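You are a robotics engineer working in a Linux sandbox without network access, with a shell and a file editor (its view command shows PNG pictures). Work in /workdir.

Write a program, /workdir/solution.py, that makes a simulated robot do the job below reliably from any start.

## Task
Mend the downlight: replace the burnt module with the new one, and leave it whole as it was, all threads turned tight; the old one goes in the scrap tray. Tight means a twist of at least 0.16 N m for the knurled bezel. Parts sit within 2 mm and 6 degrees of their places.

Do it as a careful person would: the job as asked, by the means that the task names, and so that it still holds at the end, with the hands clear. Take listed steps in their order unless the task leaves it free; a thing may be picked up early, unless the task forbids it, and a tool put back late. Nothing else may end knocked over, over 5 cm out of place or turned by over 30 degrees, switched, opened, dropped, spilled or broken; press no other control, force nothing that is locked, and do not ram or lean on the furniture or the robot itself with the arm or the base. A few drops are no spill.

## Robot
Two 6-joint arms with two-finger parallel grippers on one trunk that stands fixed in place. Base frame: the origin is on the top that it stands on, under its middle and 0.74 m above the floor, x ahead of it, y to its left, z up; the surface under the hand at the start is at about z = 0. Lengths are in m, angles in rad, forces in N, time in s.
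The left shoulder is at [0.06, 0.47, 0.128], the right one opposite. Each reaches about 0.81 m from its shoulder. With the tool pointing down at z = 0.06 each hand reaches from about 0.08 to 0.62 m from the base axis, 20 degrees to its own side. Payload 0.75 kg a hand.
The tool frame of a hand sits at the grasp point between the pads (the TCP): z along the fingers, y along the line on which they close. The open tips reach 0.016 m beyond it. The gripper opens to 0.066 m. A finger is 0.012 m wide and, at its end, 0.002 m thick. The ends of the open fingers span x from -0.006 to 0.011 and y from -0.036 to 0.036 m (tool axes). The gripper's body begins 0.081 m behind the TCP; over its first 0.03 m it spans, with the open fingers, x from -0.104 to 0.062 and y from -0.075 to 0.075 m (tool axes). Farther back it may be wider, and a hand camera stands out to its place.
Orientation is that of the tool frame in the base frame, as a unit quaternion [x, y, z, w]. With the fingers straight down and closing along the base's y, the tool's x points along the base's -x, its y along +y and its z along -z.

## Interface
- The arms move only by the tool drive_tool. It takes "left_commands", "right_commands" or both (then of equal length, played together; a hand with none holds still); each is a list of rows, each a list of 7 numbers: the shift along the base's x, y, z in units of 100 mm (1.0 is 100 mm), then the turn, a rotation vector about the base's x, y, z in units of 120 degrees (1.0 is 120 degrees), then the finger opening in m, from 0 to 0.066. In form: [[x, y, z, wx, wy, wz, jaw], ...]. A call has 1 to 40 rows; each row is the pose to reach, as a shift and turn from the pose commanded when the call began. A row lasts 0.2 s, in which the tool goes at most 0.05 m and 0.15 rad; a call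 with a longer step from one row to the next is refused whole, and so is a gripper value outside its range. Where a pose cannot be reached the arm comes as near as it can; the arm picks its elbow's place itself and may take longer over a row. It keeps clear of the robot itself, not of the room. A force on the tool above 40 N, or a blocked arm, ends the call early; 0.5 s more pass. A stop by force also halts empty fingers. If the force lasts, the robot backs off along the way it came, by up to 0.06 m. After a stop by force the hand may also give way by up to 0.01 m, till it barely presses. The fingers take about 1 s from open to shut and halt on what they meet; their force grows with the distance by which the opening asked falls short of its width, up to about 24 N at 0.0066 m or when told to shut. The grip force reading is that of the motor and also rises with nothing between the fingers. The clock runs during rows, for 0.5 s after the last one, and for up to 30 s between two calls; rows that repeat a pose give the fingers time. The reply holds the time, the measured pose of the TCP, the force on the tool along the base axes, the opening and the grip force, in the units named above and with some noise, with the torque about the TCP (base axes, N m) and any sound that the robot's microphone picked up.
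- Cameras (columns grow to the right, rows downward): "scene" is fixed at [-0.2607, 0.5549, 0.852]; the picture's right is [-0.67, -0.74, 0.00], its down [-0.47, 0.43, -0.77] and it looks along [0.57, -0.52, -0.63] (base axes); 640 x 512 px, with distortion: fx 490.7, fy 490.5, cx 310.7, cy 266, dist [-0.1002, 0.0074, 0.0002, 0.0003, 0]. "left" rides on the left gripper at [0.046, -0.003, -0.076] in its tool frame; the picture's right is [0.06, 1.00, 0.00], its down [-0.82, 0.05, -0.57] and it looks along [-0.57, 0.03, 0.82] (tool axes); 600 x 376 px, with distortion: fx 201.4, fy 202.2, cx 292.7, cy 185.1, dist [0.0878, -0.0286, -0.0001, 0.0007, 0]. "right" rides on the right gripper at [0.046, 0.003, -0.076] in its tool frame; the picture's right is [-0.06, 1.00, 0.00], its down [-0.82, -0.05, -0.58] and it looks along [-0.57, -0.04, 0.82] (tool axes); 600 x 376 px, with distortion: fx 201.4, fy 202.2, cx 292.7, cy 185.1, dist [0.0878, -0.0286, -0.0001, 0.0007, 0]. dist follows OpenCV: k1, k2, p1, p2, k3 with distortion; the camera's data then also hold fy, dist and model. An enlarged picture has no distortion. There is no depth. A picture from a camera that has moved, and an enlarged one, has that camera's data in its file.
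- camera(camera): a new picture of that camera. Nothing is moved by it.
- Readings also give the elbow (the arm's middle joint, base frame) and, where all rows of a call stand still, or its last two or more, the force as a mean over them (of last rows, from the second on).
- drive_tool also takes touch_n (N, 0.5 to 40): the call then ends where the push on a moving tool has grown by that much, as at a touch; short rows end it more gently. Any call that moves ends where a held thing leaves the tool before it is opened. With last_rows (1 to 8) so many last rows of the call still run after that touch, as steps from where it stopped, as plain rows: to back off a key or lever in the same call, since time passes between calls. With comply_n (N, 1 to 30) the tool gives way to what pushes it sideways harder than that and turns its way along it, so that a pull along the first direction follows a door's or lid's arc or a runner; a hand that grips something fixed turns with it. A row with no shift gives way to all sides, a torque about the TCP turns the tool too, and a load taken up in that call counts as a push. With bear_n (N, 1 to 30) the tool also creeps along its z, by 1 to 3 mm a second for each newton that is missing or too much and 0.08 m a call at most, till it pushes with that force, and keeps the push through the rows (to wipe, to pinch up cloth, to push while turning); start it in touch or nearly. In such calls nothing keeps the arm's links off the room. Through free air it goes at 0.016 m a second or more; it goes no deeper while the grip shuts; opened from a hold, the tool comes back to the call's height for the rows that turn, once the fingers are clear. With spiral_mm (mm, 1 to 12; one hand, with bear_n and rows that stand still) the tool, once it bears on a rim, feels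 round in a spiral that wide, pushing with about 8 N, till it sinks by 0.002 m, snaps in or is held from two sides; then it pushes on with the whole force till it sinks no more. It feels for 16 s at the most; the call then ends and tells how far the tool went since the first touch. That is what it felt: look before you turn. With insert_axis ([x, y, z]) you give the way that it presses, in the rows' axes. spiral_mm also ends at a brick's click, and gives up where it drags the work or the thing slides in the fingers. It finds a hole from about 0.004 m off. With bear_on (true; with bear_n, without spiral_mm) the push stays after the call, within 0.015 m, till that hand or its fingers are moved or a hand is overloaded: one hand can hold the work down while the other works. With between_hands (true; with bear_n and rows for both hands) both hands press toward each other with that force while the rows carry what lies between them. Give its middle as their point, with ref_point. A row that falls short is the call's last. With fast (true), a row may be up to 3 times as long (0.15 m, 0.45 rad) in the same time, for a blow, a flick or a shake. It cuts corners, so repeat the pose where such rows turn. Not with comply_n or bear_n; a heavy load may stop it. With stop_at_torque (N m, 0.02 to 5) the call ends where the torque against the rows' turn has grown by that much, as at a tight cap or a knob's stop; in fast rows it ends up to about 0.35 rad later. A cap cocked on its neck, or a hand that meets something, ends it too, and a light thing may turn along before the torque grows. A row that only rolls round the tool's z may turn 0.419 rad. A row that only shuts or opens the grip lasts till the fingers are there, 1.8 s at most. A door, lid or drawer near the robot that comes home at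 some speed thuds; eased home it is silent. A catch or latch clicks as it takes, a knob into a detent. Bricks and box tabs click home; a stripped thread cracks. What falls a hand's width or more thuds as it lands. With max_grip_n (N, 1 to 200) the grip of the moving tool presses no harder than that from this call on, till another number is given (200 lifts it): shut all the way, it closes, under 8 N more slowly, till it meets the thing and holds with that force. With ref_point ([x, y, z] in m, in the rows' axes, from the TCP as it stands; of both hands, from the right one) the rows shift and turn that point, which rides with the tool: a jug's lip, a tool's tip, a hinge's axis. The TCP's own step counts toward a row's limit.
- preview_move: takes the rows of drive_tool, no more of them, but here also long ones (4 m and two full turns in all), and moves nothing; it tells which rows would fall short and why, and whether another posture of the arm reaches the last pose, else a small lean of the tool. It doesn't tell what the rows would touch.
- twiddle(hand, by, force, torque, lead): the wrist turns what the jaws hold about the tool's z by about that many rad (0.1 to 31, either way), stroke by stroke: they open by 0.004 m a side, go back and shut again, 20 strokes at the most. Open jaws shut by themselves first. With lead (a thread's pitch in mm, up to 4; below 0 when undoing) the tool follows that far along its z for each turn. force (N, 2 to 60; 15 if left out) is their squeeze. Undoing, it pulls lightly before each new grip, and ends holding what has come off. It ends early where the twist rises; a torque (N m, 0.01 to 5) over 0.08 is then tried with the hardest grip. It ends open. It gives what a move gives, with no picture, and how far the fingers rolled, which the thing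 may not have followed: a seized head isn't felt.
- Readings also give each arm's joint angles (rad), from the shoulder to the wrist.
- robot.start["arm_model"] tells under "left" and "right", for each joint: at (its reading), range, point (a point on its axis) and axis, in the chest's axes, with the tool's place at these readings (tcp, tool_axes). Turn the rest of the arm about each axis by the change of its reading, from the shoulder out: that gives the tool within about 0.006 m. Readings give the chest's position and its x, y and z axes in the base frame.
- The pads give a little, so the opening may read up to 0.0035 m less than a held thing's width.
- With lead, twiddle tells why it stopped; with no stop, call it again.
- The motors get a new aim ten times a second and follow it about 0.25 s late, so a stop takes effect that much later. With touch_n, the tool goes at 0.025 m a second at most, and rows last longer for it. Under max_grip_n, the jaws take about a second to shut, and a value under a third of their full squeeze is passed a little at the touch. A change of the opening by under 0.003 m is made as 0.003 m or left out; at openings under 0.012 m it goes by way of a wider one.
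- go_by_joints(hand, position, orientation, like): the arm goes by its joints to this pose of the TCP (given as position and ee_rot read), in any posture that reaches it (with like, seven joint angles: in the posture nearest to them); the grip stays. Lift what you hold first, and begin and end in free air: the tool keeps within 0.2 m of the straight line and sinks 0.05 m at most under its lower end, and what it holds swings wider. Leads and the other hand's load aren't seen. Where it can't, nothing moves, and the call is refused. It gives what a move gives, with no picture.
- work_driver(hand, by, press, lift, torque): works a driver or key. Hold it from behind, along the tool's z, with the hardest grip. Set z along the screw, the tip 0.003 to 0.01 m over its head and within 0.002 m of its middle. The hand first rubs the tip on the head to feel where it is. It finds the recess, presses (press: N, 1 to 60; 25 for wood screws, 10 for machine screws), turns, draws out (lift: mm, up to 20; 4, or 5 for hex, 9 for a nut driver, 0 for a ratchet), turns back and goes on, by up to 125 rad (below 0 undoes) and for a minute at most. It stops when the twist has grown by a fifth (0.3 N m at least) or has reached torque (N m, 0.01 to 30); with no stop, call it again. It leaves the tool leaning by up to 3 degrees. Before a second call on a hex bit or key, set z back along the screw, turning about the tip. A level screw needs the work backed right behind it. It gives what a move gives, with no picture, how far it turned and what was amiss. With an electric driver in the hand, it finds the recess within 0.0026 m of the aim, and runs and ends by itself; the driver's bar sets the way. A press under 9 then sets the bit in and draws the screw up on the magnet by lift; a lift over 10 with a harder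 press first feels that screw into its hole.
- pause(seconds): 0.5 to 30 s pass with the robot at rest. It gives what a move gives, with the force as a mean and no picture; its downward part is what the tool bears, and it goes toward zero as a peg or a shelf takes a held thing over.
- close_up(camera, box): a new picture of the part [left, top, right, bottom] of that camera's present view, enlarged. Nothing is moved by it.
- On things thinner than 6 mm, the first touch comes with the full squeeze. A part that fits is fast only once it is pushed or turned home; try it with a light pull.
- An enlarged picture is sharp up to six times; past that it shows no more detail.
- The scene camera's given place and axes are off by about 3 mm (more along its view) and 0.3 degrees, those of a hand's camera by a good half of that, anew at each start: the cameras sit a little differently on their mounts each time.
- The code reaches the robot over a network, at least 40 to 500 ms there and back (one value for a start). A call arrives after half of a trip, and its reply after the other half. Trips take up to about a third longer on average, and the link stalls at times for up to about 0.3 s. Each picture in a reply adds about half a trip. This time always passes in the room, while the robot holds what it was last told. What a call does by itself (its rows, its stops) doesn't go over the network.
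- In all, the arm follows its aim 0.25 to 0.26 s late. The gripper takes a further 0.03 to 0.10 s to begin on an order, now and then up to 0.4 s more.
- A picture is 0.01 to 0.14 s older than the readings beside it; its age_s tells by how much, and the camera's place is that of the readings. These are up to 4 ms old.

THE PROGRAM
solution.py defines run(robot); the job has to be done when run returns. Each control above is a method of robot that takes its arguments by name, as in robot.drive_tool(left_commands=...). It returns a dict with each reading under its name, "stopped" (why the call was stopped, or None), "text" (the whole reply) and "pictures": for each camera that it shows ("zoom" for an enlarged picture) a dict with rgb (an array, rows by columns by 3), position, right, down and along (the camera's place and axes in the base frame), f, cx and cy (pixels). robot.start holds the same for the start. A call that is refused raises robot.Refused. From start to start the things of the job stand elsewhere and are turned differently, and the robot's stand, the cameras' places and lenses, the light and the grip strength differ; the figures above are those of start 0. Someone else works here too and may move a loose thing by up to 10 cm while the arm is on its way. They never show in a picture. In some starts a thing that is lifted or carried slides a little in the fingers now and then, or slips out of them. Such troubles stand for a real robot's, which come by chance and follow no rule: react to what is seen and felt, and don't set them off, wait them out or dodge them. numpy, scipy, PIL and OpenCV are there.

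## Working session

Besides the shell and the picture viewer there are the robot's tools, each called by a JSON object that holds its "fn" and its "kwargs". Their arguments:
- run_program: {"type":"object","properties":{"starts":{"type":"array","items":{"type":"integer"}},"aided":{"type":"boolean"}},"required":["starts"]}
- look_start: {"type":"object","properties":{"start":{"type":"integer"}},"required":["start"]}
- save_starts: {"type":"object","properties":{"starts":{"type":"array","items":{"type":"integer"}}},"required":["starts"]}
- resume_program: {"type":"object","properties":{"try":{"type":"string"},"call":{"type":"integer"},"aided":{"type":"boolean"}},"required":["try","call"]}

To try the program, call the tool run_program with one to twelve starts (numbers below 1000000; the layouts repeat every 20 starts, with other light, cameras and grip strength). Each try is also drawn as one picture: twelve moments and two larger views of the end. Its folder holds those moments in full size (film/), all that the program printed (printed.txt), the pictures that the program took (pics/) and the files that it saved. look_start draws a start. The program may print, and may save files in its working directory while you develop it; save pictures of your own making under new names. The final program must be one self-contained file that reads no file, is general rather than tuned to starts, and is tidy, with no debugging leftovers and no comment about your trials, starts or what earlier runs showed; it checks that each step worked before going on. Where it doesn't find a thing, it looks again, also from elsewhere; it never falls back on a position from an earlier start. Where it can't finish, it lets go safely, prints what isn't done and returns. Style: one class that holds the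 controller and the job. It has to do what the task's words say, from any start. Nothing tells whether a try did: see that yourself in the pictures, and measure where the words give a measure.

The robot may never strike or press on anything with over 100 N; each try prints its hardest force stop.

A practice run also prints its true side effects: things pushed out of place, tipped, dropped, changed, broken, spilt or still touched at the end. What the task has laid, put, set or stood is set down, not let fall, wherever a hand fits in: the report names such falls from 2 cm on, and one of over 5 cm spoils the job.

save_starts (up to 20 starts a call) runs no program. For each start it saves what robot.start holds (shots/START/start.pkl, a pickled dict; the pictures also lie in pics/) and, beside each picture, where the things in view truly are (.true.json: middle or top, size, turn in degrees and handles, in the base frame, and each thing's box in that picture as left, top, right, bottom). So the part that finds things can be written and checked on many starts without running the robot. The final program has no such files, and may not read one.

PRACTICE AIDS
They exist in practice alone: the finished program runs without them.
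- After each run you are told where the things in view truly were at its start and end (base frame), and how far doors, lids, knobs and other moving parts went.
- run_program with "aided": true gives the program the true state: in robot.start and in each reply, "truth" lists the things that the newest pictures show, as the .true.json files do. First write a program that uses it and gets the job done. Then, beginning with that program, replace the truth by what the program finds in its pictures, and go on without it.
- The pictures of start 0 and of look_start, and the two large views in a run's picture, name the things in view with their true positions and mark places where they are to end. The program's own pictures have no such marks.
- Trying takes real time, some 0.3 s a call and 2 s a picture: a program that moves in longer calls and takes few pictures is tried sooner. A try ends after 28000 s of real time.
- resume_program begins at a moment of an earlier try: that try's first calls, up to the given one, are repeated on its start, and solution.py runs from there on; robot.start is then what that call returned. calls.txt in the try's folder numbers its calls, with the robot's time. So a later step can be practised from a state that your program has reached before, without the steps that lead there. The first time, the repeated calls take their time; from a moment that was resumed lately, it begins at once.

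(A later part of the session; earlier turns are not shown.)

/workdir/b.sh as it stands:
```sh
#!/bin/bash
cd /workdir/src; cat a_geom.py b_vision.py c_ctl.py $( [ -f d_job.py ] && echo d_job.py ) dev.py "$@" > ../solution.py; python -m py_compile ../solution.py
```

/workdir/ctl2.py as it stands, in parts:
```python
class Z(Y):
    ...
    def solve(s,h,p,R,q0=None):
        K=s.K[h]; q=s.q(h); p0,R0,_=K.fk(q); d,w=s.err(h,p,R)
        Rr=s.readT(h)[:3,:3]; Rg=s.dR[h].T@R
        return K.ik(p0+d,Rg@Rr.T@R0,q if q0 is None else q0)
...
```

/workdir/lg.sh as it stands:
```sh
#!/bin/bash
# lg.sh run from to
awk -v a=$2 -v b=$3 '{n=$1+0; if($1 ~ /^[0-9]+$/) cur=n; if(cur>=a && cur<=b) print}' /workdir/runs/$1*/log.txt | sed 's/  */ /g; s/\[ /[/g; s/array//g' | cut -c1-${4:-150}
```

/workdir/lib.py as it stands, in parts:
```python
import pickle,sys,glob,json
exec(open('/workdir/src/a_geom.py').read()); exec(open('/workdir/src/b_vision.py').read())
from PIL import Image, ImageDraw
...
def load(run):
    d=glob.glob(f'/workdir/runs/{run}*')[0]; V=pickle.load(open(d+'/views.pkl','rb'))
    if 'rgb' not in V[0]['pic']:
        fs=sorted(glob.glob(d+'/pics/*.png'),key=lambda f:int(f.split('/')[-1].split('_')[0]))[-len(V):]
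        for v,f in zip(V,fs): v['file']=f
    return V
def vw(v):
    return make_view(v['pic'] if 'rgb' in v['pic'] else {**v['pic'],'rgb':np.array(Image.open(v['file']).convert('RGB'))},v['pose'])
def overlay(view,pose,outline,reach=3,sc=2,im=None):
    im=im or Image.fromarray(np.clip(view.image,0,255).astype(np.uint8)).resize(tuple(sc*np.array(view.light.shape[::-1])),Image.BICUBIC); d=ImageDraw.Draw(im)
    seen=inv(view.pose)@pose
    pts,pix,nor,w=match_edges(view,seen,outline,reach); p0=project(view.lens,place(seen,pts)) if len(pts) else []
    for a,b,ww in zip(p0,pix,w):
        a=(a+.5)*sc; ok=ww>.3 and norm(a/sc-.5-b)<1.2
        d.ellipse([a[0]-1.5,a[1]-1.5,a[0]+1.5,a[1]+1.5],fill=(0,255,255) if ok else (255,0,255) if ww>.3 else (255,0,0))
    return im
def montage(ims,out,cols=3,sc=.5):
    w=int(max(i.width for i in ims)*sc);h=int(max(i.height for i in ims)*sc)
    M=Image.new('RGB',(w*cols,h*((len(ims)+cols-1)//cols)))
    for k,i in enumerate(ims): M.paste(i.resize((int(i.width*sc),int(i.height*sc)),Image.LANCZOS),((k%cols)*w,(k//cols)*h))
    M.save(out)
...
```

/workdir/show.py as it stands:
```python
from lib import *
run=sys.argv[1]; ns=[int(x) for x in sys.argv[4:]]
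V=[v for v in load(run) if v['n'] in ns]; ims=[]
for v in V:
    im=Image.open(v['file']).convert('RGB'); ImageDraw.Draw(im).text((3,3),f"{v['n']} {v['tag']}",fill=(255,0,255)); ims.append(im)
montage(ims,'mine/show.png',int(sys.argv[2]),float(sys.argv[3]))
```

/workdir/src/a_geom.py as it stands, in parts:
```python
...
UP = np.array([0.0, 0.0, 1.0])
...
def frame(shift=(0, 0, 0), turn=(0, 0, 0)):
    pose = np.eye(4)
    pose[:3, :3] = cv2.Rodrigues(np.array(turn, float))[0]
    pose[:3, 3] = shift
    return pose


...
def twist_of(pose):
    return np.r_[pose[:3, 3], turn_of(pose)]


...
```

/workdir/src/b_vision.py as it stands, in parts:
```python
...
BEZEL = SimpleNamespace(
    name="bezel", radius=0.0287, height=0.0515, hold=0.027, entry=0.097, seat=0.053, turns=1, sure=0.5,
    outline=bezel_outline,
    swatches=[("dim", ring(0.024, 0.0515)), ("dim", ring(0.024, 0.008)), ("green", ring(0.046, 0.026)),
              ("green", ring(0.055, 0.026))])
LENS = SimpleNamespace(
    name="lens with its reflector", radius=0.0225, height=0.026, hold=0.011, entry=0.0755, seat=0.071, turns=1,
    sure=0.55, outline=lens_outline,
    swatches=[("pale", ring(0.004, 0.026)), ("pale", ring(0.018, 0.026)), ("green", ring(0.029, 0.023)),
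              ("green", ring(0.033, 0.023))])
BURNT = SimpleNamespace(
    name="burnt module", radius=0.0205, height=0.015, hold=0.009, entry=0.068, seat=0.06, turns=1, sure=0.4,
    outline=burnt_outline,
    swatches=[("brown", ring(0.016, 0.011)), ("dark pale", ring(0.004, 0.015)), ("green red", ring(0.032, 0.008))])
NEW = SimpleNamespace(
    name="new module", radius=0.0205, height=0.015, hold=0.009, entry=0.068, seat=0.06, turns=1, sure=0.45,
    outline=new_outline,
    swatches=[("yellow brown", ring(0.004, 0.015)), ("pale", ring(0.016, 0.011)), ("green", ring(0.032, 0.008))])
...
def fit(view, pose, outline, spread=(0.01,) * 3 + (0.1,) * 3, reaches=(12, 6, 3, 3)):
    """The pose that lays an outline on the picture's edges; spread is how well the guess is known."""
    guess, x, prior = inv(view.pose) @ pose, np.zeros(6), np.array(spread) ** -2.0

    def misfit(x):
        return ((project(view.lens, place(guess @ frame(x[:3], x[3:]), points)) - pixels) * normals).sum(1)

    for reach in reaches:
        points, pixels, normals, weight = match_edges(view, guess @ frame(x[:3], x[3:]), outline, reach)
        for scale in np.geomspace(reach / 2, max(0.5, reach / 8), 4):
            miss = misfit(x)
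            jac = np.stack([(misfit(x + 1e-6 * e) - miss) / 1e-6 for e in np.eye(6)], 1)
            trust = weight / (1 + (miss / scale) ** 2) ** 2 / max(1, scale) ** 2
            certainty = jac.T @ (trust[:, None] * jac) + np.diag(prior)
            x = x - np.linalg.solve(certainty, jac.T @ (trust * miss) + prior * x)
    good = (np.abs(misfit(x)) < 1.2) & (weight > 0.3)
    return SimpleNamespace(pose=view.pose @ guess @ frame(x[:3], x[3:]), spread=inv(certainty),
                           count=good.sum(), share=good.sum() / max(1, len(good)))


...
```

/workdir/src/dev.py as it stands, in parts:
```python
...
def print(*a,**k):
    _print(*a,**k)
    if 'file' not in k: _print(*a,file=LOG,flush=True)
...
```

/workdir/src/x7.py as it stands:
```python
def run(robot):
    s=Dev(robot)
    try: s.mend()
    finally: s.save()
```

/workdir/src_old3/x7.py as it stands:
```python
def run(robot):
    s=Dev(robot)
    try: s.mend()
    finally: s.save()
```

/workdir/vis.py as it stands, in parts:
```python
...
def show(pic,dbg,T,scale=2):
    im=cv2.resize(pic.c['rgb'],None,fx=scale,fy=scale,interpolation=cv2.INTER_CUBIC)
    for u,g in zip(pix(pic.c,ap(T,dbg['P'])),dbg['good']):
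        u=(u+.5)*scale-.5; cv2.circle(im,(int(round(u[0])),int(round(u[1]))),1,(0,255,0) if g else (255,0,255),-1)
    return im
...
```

```bash
cd /workdir; for r in 027_start30 027_start40; do echo == $r; grep -n "inspect lens\|Trying\|MARK s[5-8]\|>>" runs/$r/log.txt | sed 's/  */ /g; s/lens with its reflector/lens/' | cut -d: -f2- | cut -c1-150 | head -48; done
```

```text
== 027_start30
105 185 inspect lens share 0.93 n 295 at [-0.88 1.21 72.29] tilt [-0.02 -0.32] yaw 85.1 d [-0.88 1.21 1.29]
121 206 inspect lens share 0.93 n 295 at [-133.37 -31.23 14.48] tilt [0.26 0.67] yaw 66.4 d [-0.71 -0.45 -1.2 ]
131 219 MARK s5 call 131
163 262 MARK s6 call 163
193 303 MARK s7 call 193
195 305 inspect lens share 0.92 n 292 at [-131.44 -33.44 -0.4 ] tilt [-0.09 -0.38] yaw 66.9 d [-0.53 -1.07 -0.4 ]
203 315 inspect lens share 0.93 n 291 at [-131.48 -33.15 0.25] tilt [ 0.17 -0.23] yaw 62.9 d [-0.05 0.27 0.25]
207 321 inspect lens share 0.59 n 176 at [-1.68 0.96 77.5 ] tilt [ 2.28 -3.6 ] yaw 75.7 d [ -0.98 0.51 -17.69]
210 324 inspect lens share 0.73 n 233 at [-0.55 -0.47 94.05] tilt [-0.09 0.4 ] yaw 76.0 d [-0.43 -0.3 -0.17]
227 344 inspect lens share 0.87 n 270 at [-2.25 -0.62 62.28] tilt [ 0.05 -0.13] yaw 89.4 d [-2.25 -0.62 -8.72]
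Trying to put back the reflector and the lens: the lens does not sit right.
230 348 inspect lens share 0.87 n 270 at [-2.28 -0.44 62.09] tilt [ 0.01 -0.15] yaw 89.5 d [-2.28 -0.44 -8.91]
244 365 inspect lens share 0.74 n 233 at [ 0.76 0.98 94.63] tilt [-0.01 0.09] yaw 89.6 d [1.66 0.54 0.68]
269 394 inspect lens share 0.88 n 281 at [ 3.08 -3.61 62.32] tilt [ 0.28 -0.28] yaw 87.6 d [ 3.08 -3.61 -8.68]
Trying to put back the reflector and the lens: the lens does not sit right.
272 398 inspect lens share 0.88 n 282 at [ 3.49 -3.65 62.56] tilt [ 0.13 -0.14] yaw 87.1 d [ 3.49 -3.65 -8.44]
286 414 inspect lens share 0.74 n 233 at [ 0.11 1.58 92.21] tilt [-0.24 0.04] yaw 89.3 d [-0.76 0.27 -0.52]
300 431 inspect lens None
Trying to put back the reflector and the lens: the lens does not sit right.
303 435 inspect lens None
305 438 inspect lens share 0.86 n 262 at [-2.69 -2.18 62.07] tilt [ 0.14 -0.06] yaw 89.5 d [-2.69 -2.18 -8.93]
320 457 inspect lens share 0.58 n 185 at [ 5.03 1.28 94.57] tilt [-0.45 0.53] yaw 60.8 d [3.45 0.69 0.37]
335 474 inspect lens share 0.88 n 273 at [-1.33 -0.13 62.14] tilt [0.08 0.05] yaw 89.5 d [-1.33 -0.13 -8.86]
Trying to put back the reflector and the lens: the lens does not sit right.
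338 478 inspect lens share 0.89 n 277 at [-0.95 0.18 62.24] tilt [0.06 0.01] yaw 89.5 d [-0.95 0.18 -8.76]
352 494 inspect lens share 0.74 n 233 at [ 0.15 0.78 91.65] tilt [ 0.19 -0.65] yaw 90.2 d [-0.1 0.5 0.81]
367 512 inspect lens None
Trying to put back the reflector and the lens: the lens does not sit right.
370 517 inspect lens None
372 520 inspect lens None
Trying to put back the reflector and the lens: the lens is not on the lamp.
372 520 MARK s8 call 372
== 027_start40
115 188 inspect lens share 0.94 n 295 at [-0.21 -0.39 71.25] tilt [0.18 0.11] yaw 89.0 d [-0.21 -0.39 0.25]
130 206 inspect lens share 0.77 n 242 at [-128.66 -33.83 11.65] tilt [ 1.5 -0.27] yaw 102.0 d [-0.84 0.21 -0.86]
138 215 MARK s5 call 138
193 290 MARK s6 call 193
Trying to fit the new module: the fingers missed the new module.
242 355 MARK s7 call 242
244 358 inspect lens share 0.91 n 289 at [-125.87 -35.93 0.14] tilt [-0.72 0.6 ] yaw 101.8 d [ 0.02 -0.99 0.14]
251 366 inspect lens share 0.87 n 277 at [-125.72 -37.28 0.61] tilt [0.24 0.22] yaw 97.6 d [ 0.14 -1.34 0.61]
255 371 inspect lens share 0.74 n 235 at [-0.21 -0.11 89.9 ] tilt [0.31 0.23] yaw 82.1 d [ 1.01 0.54 -1.17]
270 388 inspect lens share 0.81 n 259 at [-0.26 -0.56 73.29] tilt [0.42 0.4 ] yaw 84.2 d [-0.26 -0.56 2.29]
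Trying to put back the reflector and the lens: the lens does not sit right.
273 392 inspect lens share 0.83 n 264 at [-0.54 -1.02 73.84] tilt [0.43 0.39] yaw 81.3 d [-0.54 -1.02 2.84]
283 403 inspect lens share 0.80 n 255 at [ 0.24 0.49 92.19] tilt [ 0.2 -0.3] yaw 76.1 d [-0.11 -0.01 -1.72]
298 420 inspect lens share 0.84 n 267 at [-0.22 0.03 72.57] tilt [0.37 0.4 ] yaw 83.5 d [-0.22 0.03 1.57]
Trying to put back the reflector and the lens: the lens does not sit right.
301 423 inspect lens share 0.85 n 268 at [-0.88 -0.77 73.93] tilt [0.37 0.33] yaw 83.8 d [-0.88 -0.77 2.93]
312 436 inspect lens share 0.78 n 247 at [ 1.29 -0.7 91.81] tilt [ 0.23 -0.04] yaw 75.1 d [ 1.01 0.06 -1.62]
327 452 inspect lens share 0.88 n 277 at [-0.39 -1.26 72.93] tilt [0.3 0.28] yaw 83.4 d [-0.39 -1.26 1.93]
Trying to put back the reflector and the lens: the lens does not sit right.
330 456 inspect lens share 0.86 n 274 at [-0.34 -1.38 72.74] tilt [0.3 0.29] yaw 83.5 d [-0.34 -1.38 1.74]
341 468 inspect lens share 0.73 n 232 at [ 1.38 1.22 93.78] tilt [ 0.19 -0.2 ] yaw 75.0 d [0.49 0.18 0.08]
358 487 inspect lens share 0.82 n 262 at [-0.98 -0.6 73.76] tilt [0.35 0.4 ] yaw 81.5 d [-0.98 -0.6 2.76]
Trying to put back the reflector and the lens: the lens does not sit right.
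361 491 inspect lens share 0.84 n 268 at [-0.57 0.02 73.1 ] tilt [0.46 0.44] yaw 82.9 d [-0.57 0.02 2.1 ]
372 503 inspect lens None
373 503 inspect lens share 0.78 n 247 at [ 0.7 0.34 92.36] tilt [0.02 0.39] yaw 77.0 d [ 1.22 0.76 -1.14]
389 522 inspect lens share 0.84 n 267 at [-0.7 -1.82 73.67] tilt [0.3 0.35] yaw 83.1 d [-0.7 -1.82 2.67]
Trying to put back the reflector and the lens: the lens does not sit right.
392 525 inspect lens share 0.85 n 269 at [-0.86 -1.4 73.58] tilt [0.32 0.37] yaw 83.1 d [-0.86 -1.4 2.58]
403 538 inspect lens share 0.76 n 243 at [ 1.45 0.87 92.82] tilt [ 0.21 -0.52] yaw 74.7 d [ 1.09 1.37 -0.29]
421 557 inspect lens share 0.83 n 264 at [-0.99 -0.83 73.7 ] tilt [0.35 0.42] yaw 82.4 d [-0.99 -0.83 2.7 ]
Trying to put back the reflector and the lens: the lens does not sit right.
421 557 MARK s8 call 421
```

```bash
cd /workdir; ./lg.sh 027_start30 195 212 170; python show.py 027_start30 3 0.8 195 203 207 210 227 230; cp mine/show.png mine/s30.png;  python show.py 027_start40 3 0.8 115 244 255 270 273 298; cp mine/show.png mine/s40.png; ./lg.sh 027_start40 255 270 170;
```

```text
195 305 inspect lens with its reflector share 0.92 n 292 at [-131.44 -33.44 -0.4 ] tilt [-0.09 -0.38] yaw 66.9 d [-0.53 -1.07 -0.4 ]
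195 305 correct True share 0.92 n 292 [0.03 0.01 -0.05 0.01 -0.1 -0.04]
195 305 GRASP left lens with its reflector -1.2951744361670627
196 308 travel err [1. 0.3 1.8] l [-130.4 -33.1 39.8] tilt [3.9 -13.9] q6 0.04 F [0.8, -1.0, 1.0] M [0.07, -0.03, -0.04] w 0.0618
196 308 CREEP left 0.007
197 309 . -7.0 l [-130.9 -33.6 33.2] tilt [3.9 -13.9] q6 0.03 F [0.0, 0.0, 1.4] M [0.03, 0.03, -0.04] w 0.0618
198 310 . -7.0 l [-131.8 -33.8 27.2] tilt [3.8 -13.8] q6 0.03 F [0.0, -0.9, 1.0] M [0.04, 0.0, -0.03] w 0.0618
199 311 . -7.0 l [-131.9 -33.6 19.4] tilt [3.8 -13.8] q6 0.03 F [0.0, -1.0, 1.1] M [0.04, -0.01, 0.02] w 0.0618
200 312 . -7.0 l [-131.7 -33.9 12.5] tilt [3.7 -13.9] q6 0.04 F [-0.5, -0.6, 1.0] M [0.08, 0.04, 0.03] w 0.0618
201 313 . -1.5 l [-131.2 -33.7 11.6] tilt [3.7 -13.9] q6 0.04 F [0.3, -1.4, 1.3] M [0.08, -0.03, 0.0] w 0.0618
201 313 SETTLE left 0.001
202 315 grip l [-130.8 -33. 10. ] tilt [3.5 -13.8] q6 0.06 F [-0.4, 0.2, 3.6] M [-0.01, -0.1, 0.04] w 0.0442
203 315 inspect lens with its reflector share 0.93 n 291 at [-131.48 -33.15 0.25] tilt [0.17 -0.23] yaw 62.9 d [-0.05 0.27 0.25]
204 318 travel err [1.3 1.4 -4.2] l [-130.1 -32. 26.1] tilt [-0. -0.5] q6 0.05 F [-0.6, 0.0, -2.0] M [-0.07, -0.03, 0.0] w 0.0438
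204 318 SEAT left
205 319 travel err [0.2 -1. -0.2] l [-129.9 -33. 50. ] tilt [0. -0.5] q6 0.05 F [-0.3, 0.2, -2.8] M [-0.01, -0.02, 0.01] w 0.0435
206 321 travel err [-0.6 0.4 1.7] l [-0.6 0.2 105.3] tilt [0.2 0. ] q6 0.03 F [-2.1, 3.7, -1.2] M [-0.02, 0.0, -0.04] w 0.0432
207 321 inspect lens with its reflector share 0.59 n 176 at [-1.68 0.96 77.5 ] tilt [2.28 -3.6 ] yaw 75.7 d [-0.98 0.51 -17.69]
208 323 travel err [-0.7 1.6 -2.1] l [-1.5 1.2 111.5] tilt [2.4 -3.8] q6 0.03 F [0.3, -0.2, -1.3] M [0.02, 0.0, -0.05] w 0.0432
209 324 travel err [-0.3 -0.1 0.7] l [-0.5 0.2 122.4] tilt [-0.2 0.1] q6 0.04 F [1.0, -3.6, -0.7] M [-0.02, 0.03, 0.0] w 0.0432
210 324 inspect lens with its reflector share 0.73 n 233 at [-0.55 -0.47 94.05] tilt [-0.09 0.4 ] yaw 76.0 d [-0.43 -0.3 -0.17]
210 324 CREEP left 
211 326 . -4.0 l [-0.2 -0.3 90.3] tilt [-0.3 0.7] q6 0.05 F [1.7, -2.8, 0.8] M [0.05, 0.02, 0.03] w 0.0432
212 328 . -4.0 l [0.5 -0.1 86.5] tilt [-0.6 0.9] q6 0.05 F [0.6, 0.4, 1.1] M [0.0, 0.04, -0.01] w 0.0432
255 371 inspect lens with its reflector share 0.74 n 235 at [-0.21 -0.11 89.9 ] tilt [0.31 0.23] yaw 82.1 d [1.01 0.54 -1.17]
255 371 CREEP right 
256 373 . -4.0 r [1.2 1.5 87.8] tilt [-0.2 -0.3] q6 0.01 F [0.1, 0.4, 0.8] M [-0.05, 0.05, 0.06] w 0.0434
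257 374 . -4.0 r [-0.2 -0. 83.4] tilt [-0.1 -0.2] q6 0.01 F [0.2, 0.7, 0.1] M [-0.08, 0.03, 0.05] w 0.0434
258 376 . -4.0 r [-0.3 0.2 78.7] tilt [-0.2 -0.4] q6 0.01 F [0.4, 0.5, 1.3] M [-0.02, 0.03, 0.0] w 0.0434
258 376 SETTLE right 0.0006
258 376 CREEP right 0.003
259 377 . -3.0 r [-0.3 0. 75.7] tilt [0.1 -0.6] q6 -0.00 F [-0.4, 0.4, 0.6] M [-0.02, 0.05, -0.03] w 0.0434
260 378 . -3.0 r [-0.3 -0.8 73.3] tilt [0.3 0.4] q6 0.02 F [-1.9, -3.2, 1.1] M [0.09, 0.02, 0.03] w 0.0434
261 379 . -2.3 r [0.9 0.5 72.9] tilt [0.3 0.4] q6 0.02 F [-4.5, -4.6, 3.4] M [0.01, 0.03, 0.0] w 0.0434
262 380 . -1.9 r [1.1 0.8 72.7] tilt [0.2 0.3] q6 0.02 F [1.5, -0.1, 4.7] M [-0.05, 0.09, 0.04] w 0.0434
263 381 . -1.7 r [1.2 0.9 72. ] tilt [-0. -0.] q6 0.01 F [0.8, 0.3, 7.0] M [-0.04, 0.06, 0.03] w 0.0434
263 381 LET_GO right
264 383 grip r [-1.4 0.5 80.6] tilt [9.9 10.3] q6 0.02 F [0.0, 0.7, 1.2] M [-0.04, 0.03, -0.01] w 0.0594
264 383 CREEP right 0.008
265 384 . 8.0 r [-1.8 -0.1 88. ] tilt [9. 9.4] q6 0.02 F [-1.8, -1.3, -0.6] M [0.03, -0.01, 0.0] w 0.0594
266 385 . 8.0 r [-0.4 0.6 93.1] tilt [9.2 9.6] q6 0.01 F [0.2, 0.0, -0.8] M [0.0, 0.02, 0.01] w 0.0594
267 386 . 8.0 r [-0.1 0.7 101.6] tilt [10.3 10.5] q6 0.01 F [3.2, 2.2, 0.4] M [-0.01, -0.01, 0.0] w 0.0594
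268 387 . 2.0 r [-1.3 -0.8 103.2] tilt [10.5 10.6] q6 0.02 F [1.9, 2.1, -0.7] M [0.02, -0.03, 0.04] w 0.0594
269 388 travel err [0.4 0.3 1. ] r [-0.8 -0.5 120.2] tilt [10.5 10.6] q6 0.02 F [0.3, -0.4, -2.0] M [0.01, 0.0, 0.03] w 0.0594
270 388 inspect lens with its reflector share 0.81 n 259 at [-0.26 -0.56 73.29] tilt [0.42 0.4 ] yaw 84.2 d [-0.26 -0.56 2.29]
Trying to put back the reflector and the lens: the lens with its reflector does not sit right.
270 388 RECOVER
```

View /workdir/mine/s30.png

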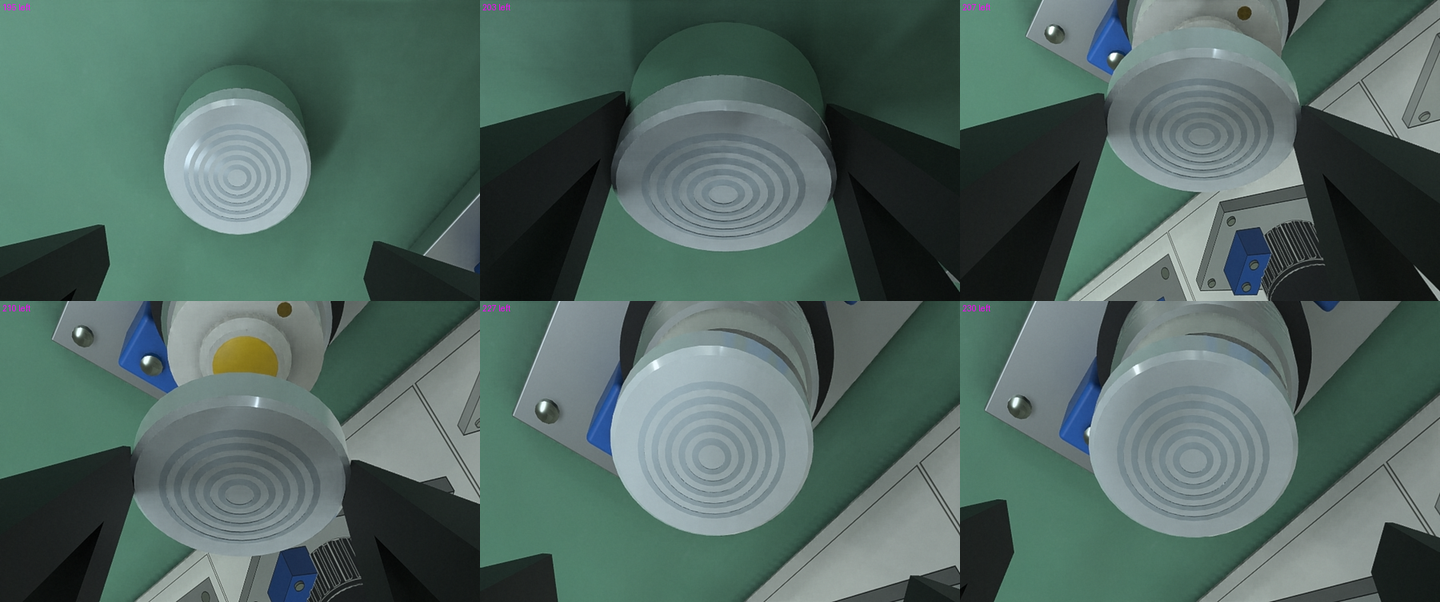

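View /workdir/mine/s40.png

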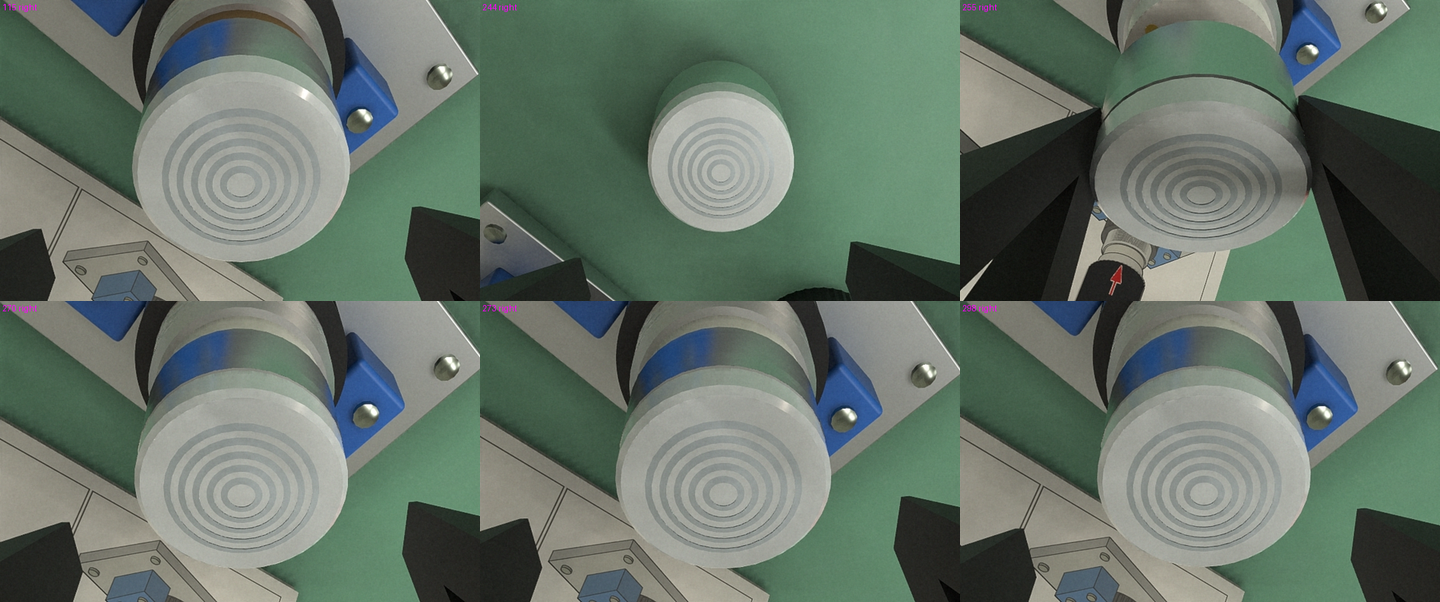

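```bash
cd /workdir; grep "correct\|inspect new\|inspect burnt\|Trying to fit\|spy" runs/027_start40/log.txt | sed 's/  */ /g' | cut -c1-150 | head -48; ./lg.sh 027_start40 196 222 150 | grep -v ' \. '
```

```text
 1 0 spy lamp ('scene', 'left', 'right') (array([ 366.67, -145.33]), 0)
 4 4 spy scrap tray ('scene', 'left', 'right') (array([358., 140.]), 0)
 5 4 spy new module ('scene', 'left', 'right') (array([ 239.17, -296.77]), 0)
 7 13 correct True share 0.94 n 279 [-1.92 -0.81 5.84 34.03 39.24 -5.95]
 9 15 correct True share 0.97 n 231 [-0.76 0.04 -1.47 -0.21 0.66 -0.93]
 11 20 correct True share 0.78 n 190 [ 0.34 1.04 -0.25 2.61 0.65 0.52]
 13 27 correct True share 0.99 n 298 [-0.7 -0.92 1.57 0.48 3.62 -0.54]
 15 31 correct True share 0.88 n 207 [ 0.02 0.44 0.36 0.6 -0.1 0.33]
 17 40 correct True share 0.71 n 215 [ 0.09 -0.01 -0.1 -0.78 -0.37 0.08]
 19 45 correct True share 0.97 n 277 [ 0.02 0. 0. 0.1 -0.16 -0.12]
141 219 inspect burnt module share 0.96 n 214 at [-0.54 -0.57 59.81] tilt [ 0.13 -0.02] yaw 89.7 d [-0.54 -0.57 -0.19]
156 238 inspect burnt module share 0.94 n 208 at [-126.83 176. 14.12] tilt [-0.05 0.21] yaw 113.6 d [ 0.21 0.17 -0.34]
169 259 inspect burnt module share 0.98 n 218 at [-126.17 172.57 4.4 ] tilt [1.47 0.77] yaw 114.0 d [-0.54 -1.91 4.4 ]
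169 259 correct True share 0.98 n 218 [ 0.62 4.41 4.3 -22.05 2.48 23.9 ]
175 266 inspect burnt module share 0.84 n 187 at [-119.53 175.33 -0. ] tilt [0.06 0.01] yaw 112.9 d [ 0.7 0.54 -0. ]
179 272 inspect burnt module share 0.79 n 176 at [ -6.9 284.66 61.67] tilt [-0.01 0.53] yaw 133.8 d [-0.07 -0.29 0.32]
180 272 spy scrap tray ('left', 'scene') (array([360., 144.]), 0)
182 278 inspect burnt module share 0.92 n 205 at [ -6.01 289.24 17.8 ] tilt [ 0.26 -0.64] yaw 132.9 d [ 0.83 -0.42 -0.61]
193 290 inspect burnt module share 0.71 n 157 at [ -5.06 287.32 3.61] tilt [0.11 0.09] yaw 132.6 d [ 1.08 -0.26 3.61]
198 300 inspect new module share 0.99 n 248 at [-132.16 -153.6 -0.32] tilt [0.18 0.04] yaw 68.0 d [-4.66 -2.16 -0.32]
198 300 correct True share 0.99 n 248 [-0.02 0.01 -0.11 0.01 -0.4 0. ]
Trying to fit the new module: the fingers missed the new module.
212 319 inspect new module None
213 319 spy new module ('right', 'scene') (array([ 175.53, -251.5 ]), 0)
215 324 inspect new module share 0.99 n 251 at [-190.74 -108.01 0.34] tilt [0. 0.05] yaw 79.7 d [ 0.39 -1.84 0.34]
215 324 correct True share 0.99 n 251 [ 0.02 -0.01 0.11 0.05 0.08 0.02]
223 333 inspect new module share 0.94 n 240 at [-190.77 -107.63 0.25] tilt [ 0. -0.17] yaw 79.1 d [-0.03 0.39 0.25]
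226 338 inspect new module share 0.81 n 205 at [-1.71 -3.03 80.12] tilt [0.74 0.82] yaw 89.7 d [-0.07 -0.85 0.22]
242 355 inspect new module share 0.89 n 226 at [-0.3 -0.3 60.18] tilt [ 0.11 -0.04] yaw 90.0 d [-0.3 -0.3 0.18]
244 358 correct True share 0.91 n 289 [ 0.01 -0.02 0.03 -0.04 -0.04 0.01]
196 299 travel err [-3.1 -0.8 17.5] r [-130.7 -152.2 89.5] tilt [9.9 9.9] q6 -0.01 F [1.3, 0.3, 1.6] M [0.0, 0.03, 0.03] w 0.058
197 300 travel err [0.6 0.9 0.4] r [-126.9 -150.6 72.3] tilt [10.1 9.7] q6 -0.03 F [0.1, 1.4, 0.4] M [0.02, 0.07, -0.05] w 0.058
198 300 inspect new module share 0.99 n 248 at [-132.16 -153.6 -0.32] tilt [0.18 0.04] yaw 68.0 d [-4.66 -2.16 -0.32]
198 300 correct True share 0.99 n 248 [-0.02 0.01 -0.11 0.01 -0.4 0. ]
198 300 GRASP right new module 0.4754420358388184
199 303 travel err [0. 0.5 0. ] r [-132.1 -153. 27.1] tilt [12.8 6.7] q6 0.48 F [1.1, -0.4, 1.4] M [-0.04, 0.08, 0.03] w 0.058
199 303 CREEP right 0.007
202 306 SETTLE right 0.001
203 308 grip r [-131.9 -154.3 8.1] tilt [12.5 6.4] q6 0.49 F [1.2, -0.7, 1.4] M [0.04, -0.01, 0.07] w 0.0
Trying to fit the new module: the fingers missed the new module.
203 308 RECOVER
204 310 LET_GO right
205 312 grip r [-131.7 -154.5 8.1] tilt [12.8 6.3] q6 0.51 F [0.3, -0.7, 0.1] M [0.0, 0.0, 0.0] w 0.0661
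205 312 CREEP right 0.008
210 317 travel err [-0.2 -0.7 0.1] r [-131.6 -155.9 56.8] tilt [12.8 6.1] q6 0.45 F [-0.2, 0.3, -1.2] M [-0.03, -0.06, -0.04] w 0.0661
210 317 BRING new module lamp
210 317 REST left
210 317 TAKE_FROM_BENCH right new module
210 317 APPROACH right new module
211 319 travel err [-0.1 0.3 1.1] r [-132.4 -153.3 73. ] tilt [9.7 9.9] q6 -0.04 F [-0.6, 0.0, -0.7] M [-0.01, -0.04, -0.04] w 0.058
212 319 inspect new module None
212 319 FIND new module 
213 319 spy new module ('right', 'scene') (([175.53, -251.5 ]), 0)
214 324 travel err [0.1 0. -2.6] r [-191. -106.3 69.4] tilt [10.3 9.4] q6 0.48 F [-0.1, -2.4, -0.3] M [0.01, 0.04, 0.02] w 0.058
215 324 inspect new module share 0.99 n 251 at [-190.74 -108.01 0.34] tilt [0. 0.05] yaw 79.7 d [0.39 -1.84 0.34]
215 324 correct True share 0.99 n 251 [0.02 -0.01 0.11 0.05 0.08 0.02]
215 324 GRASP right new module 0.6795100231954712
216 326 travel err [0.5 1. 0.1] r [-190.3 -107. 27.1] tilt [10.9 9. ] q6 0.64 F [1.1, 0.1, 0.7] M [-0.01, -0.01, 0.01] w 0.058
216 326 CREEP right 0.007
219 329 SETTLE right 0.001
222 333 grip r [-190.4 -106.8 8.9] tilt [10.9 8.3] q6 0.70 F [-0.7, -1.3, 0.4] M [-0.01, 0.01, -0.06] w 0.0398
```

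```bash
cd /workdir; cat > an32.py <<'E'
from lib import *
V={v['n']:v for v in load('027_start40')}; ims=[]
for n in (115,270,273,421):
    v=V[n]; view=vw(v); ims.append(overlay(view,v['found'],lens_outline))
    print(n,(inv(v['jig'])@v['pose'])[:3,3]*1e3, v['pic']['f'],v['pic'].get('age_s'))
    for z in(.069,.071,.073):
        f=fit(view,v['jig']@frame(UP*z),lens_outline,reaches=(10,5,3,3)); print('  ',z,(inv(v['jig'])@f.pose)[:3,3]*1e3,f.share,np.sqrt(np.diag(f.spread))*1e3)
montage(ims,'mine/show.png',2,.7)
E
python an32.py
```

```text
115 [-45.55 -46.34 193.23] 671.5 0.093
   0.069 [-0.22 -0.41 71.28] 0.9308176100628931 [ 0.15  0.15  0.33  2.04  2.04 92.77]
   0.071 [-0.23 -0.42 71.3 ] 0.9308176100628931 [ 0.16  0.16  0.35  2.08  2.07 91.68]
   0.073 [-0.22 -0.41 71.28] 0.9276729559748428 [ 0.15  0.15  0.33  2.03  2.03 92.62]
270 [-50.86 -45.79 192.75] 678.6 0.081
   0.069 [-0.16 -0.45 73.05] 0.8296529968454258 [ 0.63  0.57  1.2   3.37  3.29 71.53]
   0.071 [-0.61 -0.88 73.92] 0.7421383647798742 [ 0.4   0.36  0.83  2.73  2.8  41.19]
   0.073 [-0.61 -0.86 73.93] 0.8201892744479495 [ 0.49  0.43  0.96  2.85  2.68 49.74]
273 [-46.96 -46.59 191.22] 671.5 0.074
   0.069 [ 0.36 -0.13 72.05] 0.8296529968454258 [ 0.47  0.45  0.94  2.76  2.81 70.28]
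   0.071 [-0.59 -1.08 73.99] 0.8301886792452831 [ 0.42  0.4   0.88  2.61  2.65 43.53]
   0.073 [-0.34 -0.84 73.35] 0.6317460317460317 [ 0.62  0.6   1.29  4.27  4.49 66.7 ]
421 [-50.99 -47.1  193.75] 685.9 0.096
   0.069 [-1.03 -0.82 73.71] 0.834375 [ 0.37  0.34  0.77  2.84  2.43 38.26]
   0.071 [-0.89 -0.77 73.53] 0.8364779874213837 [ 0.43  0.4   0.87  2.84  2.62 46.89]
   0.073 [-0.92 -0.78 73.57] 0.8359621451104101 [ 0.44  0.4   0.89  2.85  2.71 47.09]
```

View /workdir/mine/show.png

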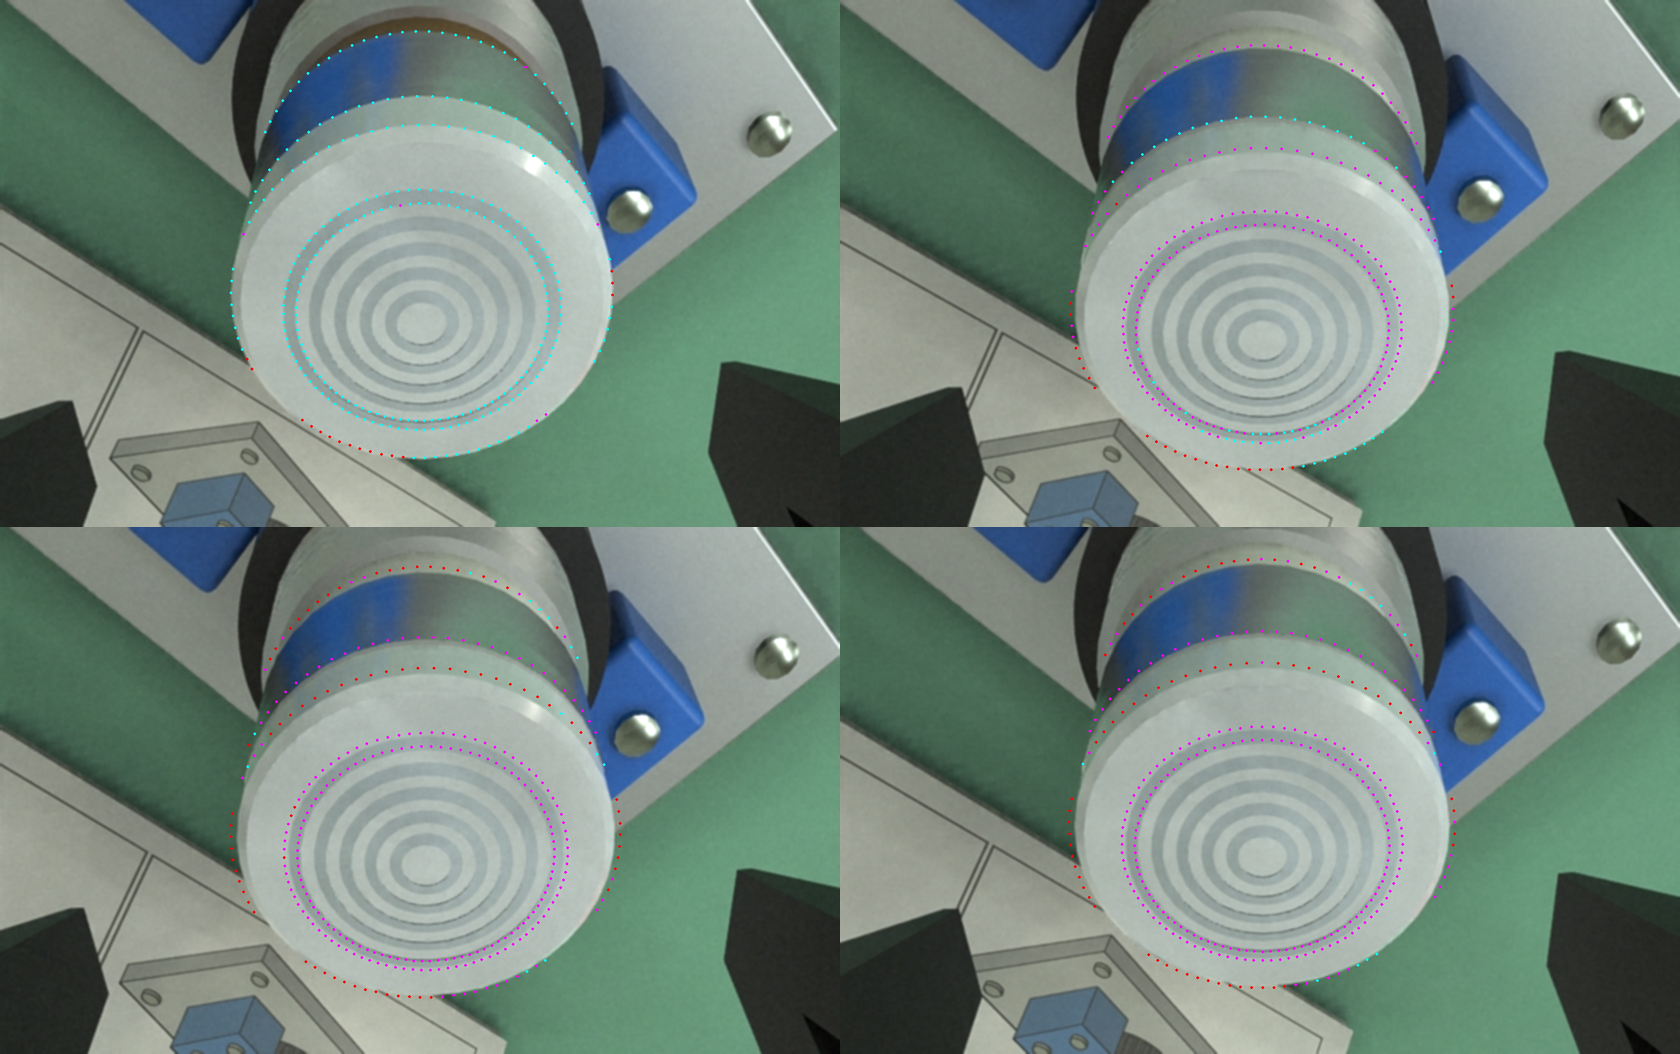

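```bash
cd /workdir; python - <<'E'
p='src/b_vision.py'; s=open(p).read()
a=s.index('        for scale in np.geomspace'); b=s.index('    good = (np.abs(misfit(x))')
s=s[:a]+'''        miss = misfit(x)
        jac = np.stack([(misfit(x + 1e-6 * e) - miss) / 1e-6 for e in np.eye(6)], 1)
        for scale in np.geomspace(reach / 2, max(0.5, reach / 8), 4):
            trust = weight / (1 + (miss / scale) ** 2) ** 2 / max(1, scale) ** 2
            certainty = jac.T @ (trust[:, None] * jac) + np.diag(prior)
            step = -np.linalg.solve(certainty, jac.T @ (trust * miss) + prior * x)
            x, miss = x + step, miss + jac @ step
'''+s[b:]
s=s.replace("good = (np.abs(misfit(x)) < 1.2)","good = (np.abs(miss) < 1.2)")
open(p,'w').write(s)
E
python an32.py
cat > an33.py <<'E'
from lib import *
PARTS={p.name:p for p in (BEZEL,LENS,BURNT,NEW)}
for d in sorted(glob.glob(sys.argv[1])):
    out=[]
    for v in pickle.load(open(d+'/views.pkl','rb')):
        if 'part' in v:
            h=(inv(v['pose'])@v['guess'])[:3,3]
            if norm(h)<.125:
                if v['found'] is None: out.append(f"{v['n']}:{v['part'][:4]} None"); continue
                t=twist_of(inv(v['guess'])@v['found']); 
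                if abs(t[2])>.002 or norm(t[3:5])>.04 or norm(t[:2])>.003: out.append(f"{v['n']}:{v['part'][:4]} {np.round(t[:3]*1e3,1)} {np.degrees(norm(t[3:5])):.0f}deg")
    print(d[5:],*out)
E
python an33.py 'runs/02[67]_*'
```

```text
115 [-45.55 -46.34 193.23] 671.5 0.093
   0.069 [-0.18 -0.37 71.2 ] 0.9371069182389937 [  0.05   0.05   0.07   1.9    1.87 100.  ]
   0.071 [-0.18 -0.37 71.2 ] 0.9371069182389937 [  0.05   0.05   0.07   1.9    1.87 100.  ]
   0.073 [-0.18 -0.37 71.2 ] 0.9371069182389937 [  0.05   0.05   0.07   1.91   1.88 100.  ]
270 [-50.86 -45.79 192.75] 678.6 0.081
   0.069 [ 0.57  0.17 71.58] 0.85625 [  0.07   0.07   0.09   2.23   2.2  100.  ]
   0.071 [ 0.57  0.17 71.57] 0.85 [  0.07   0.07   0.09   2.24   2.22 100.  ]
   0.073 [ 0.57  0.17 71.57] 0.85625 [  0.07   0.07   0.09   2.23   2.2  100.  ]
273 [-46.96 -46.59 191.22] 671.5 0.074
   0.069 [ 0.59  0.11 71.41] 0.8522012578616353 [  0.07   0.07   0.09   2.23   2.26 100.  ]
   0.071 [ 0.58  0.09 71.43] 0.8522012578616353 [  0.07   0.07   0.08   2.2    2.19 100.  ]
   0.073 [ 0.58  0.09 71.43] 0.8522012578616353 [  0.07   0.07   0.08   2.2    2.19 100.  ]
421 [-50.99 -47.1  193.75] 685.9 0.096
   0.069 [ 0.13  0.17 71.42] 0.86875 [  0.07   0.07   0.08   2.16   2.14 100.  ]
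   0.071 [ 0.13  0.17 71.43] 0.86875 [  0.07   0.07   0.08   2.16   2.14 100.  ]
   0.073 [ 0.13  0.17 71.43] 0.871875 [  0.07   0.07   0.08   2.16   2.13 100.  ]
026_start22 172:burn [ 1.6 -0.  -0.7] 5deg 250:lens None
026_start23 148:burn [-0.5  0.1 -2.4] 3deg
026_start24
026_start25
026_start26
026_start27
026_start28 275:beze [-1.6  0.7 -3.5] 3deg
026_start29
026_start30
026_start31
026_start32
026_start33
027_start30 207:lens [  0.3   1.  -17.7] 4deg 320:lens [ 2.3 -2.7  0.4] 0deg
027_start31 102:beze [ 0.2  0.4 -2.5] 2deg 206:lens None
027_start32
027_start33
027_start34
027_start35
027_start36 110:beze [-0.8 -0.9  0.1] 4deg
027_start37
027_start38
027_start39 282:beze [-2.  -0.1 -3.5] 3deg
027_start40 372:lens None
027_start41 247:lens None
```

```bash
cd /workdir; ./b.sh x7.py; df -h . | tail -1; du -sh runs
```

```text
/dev/vda        252G  2.5G   79G   3% /
949M	runs
```

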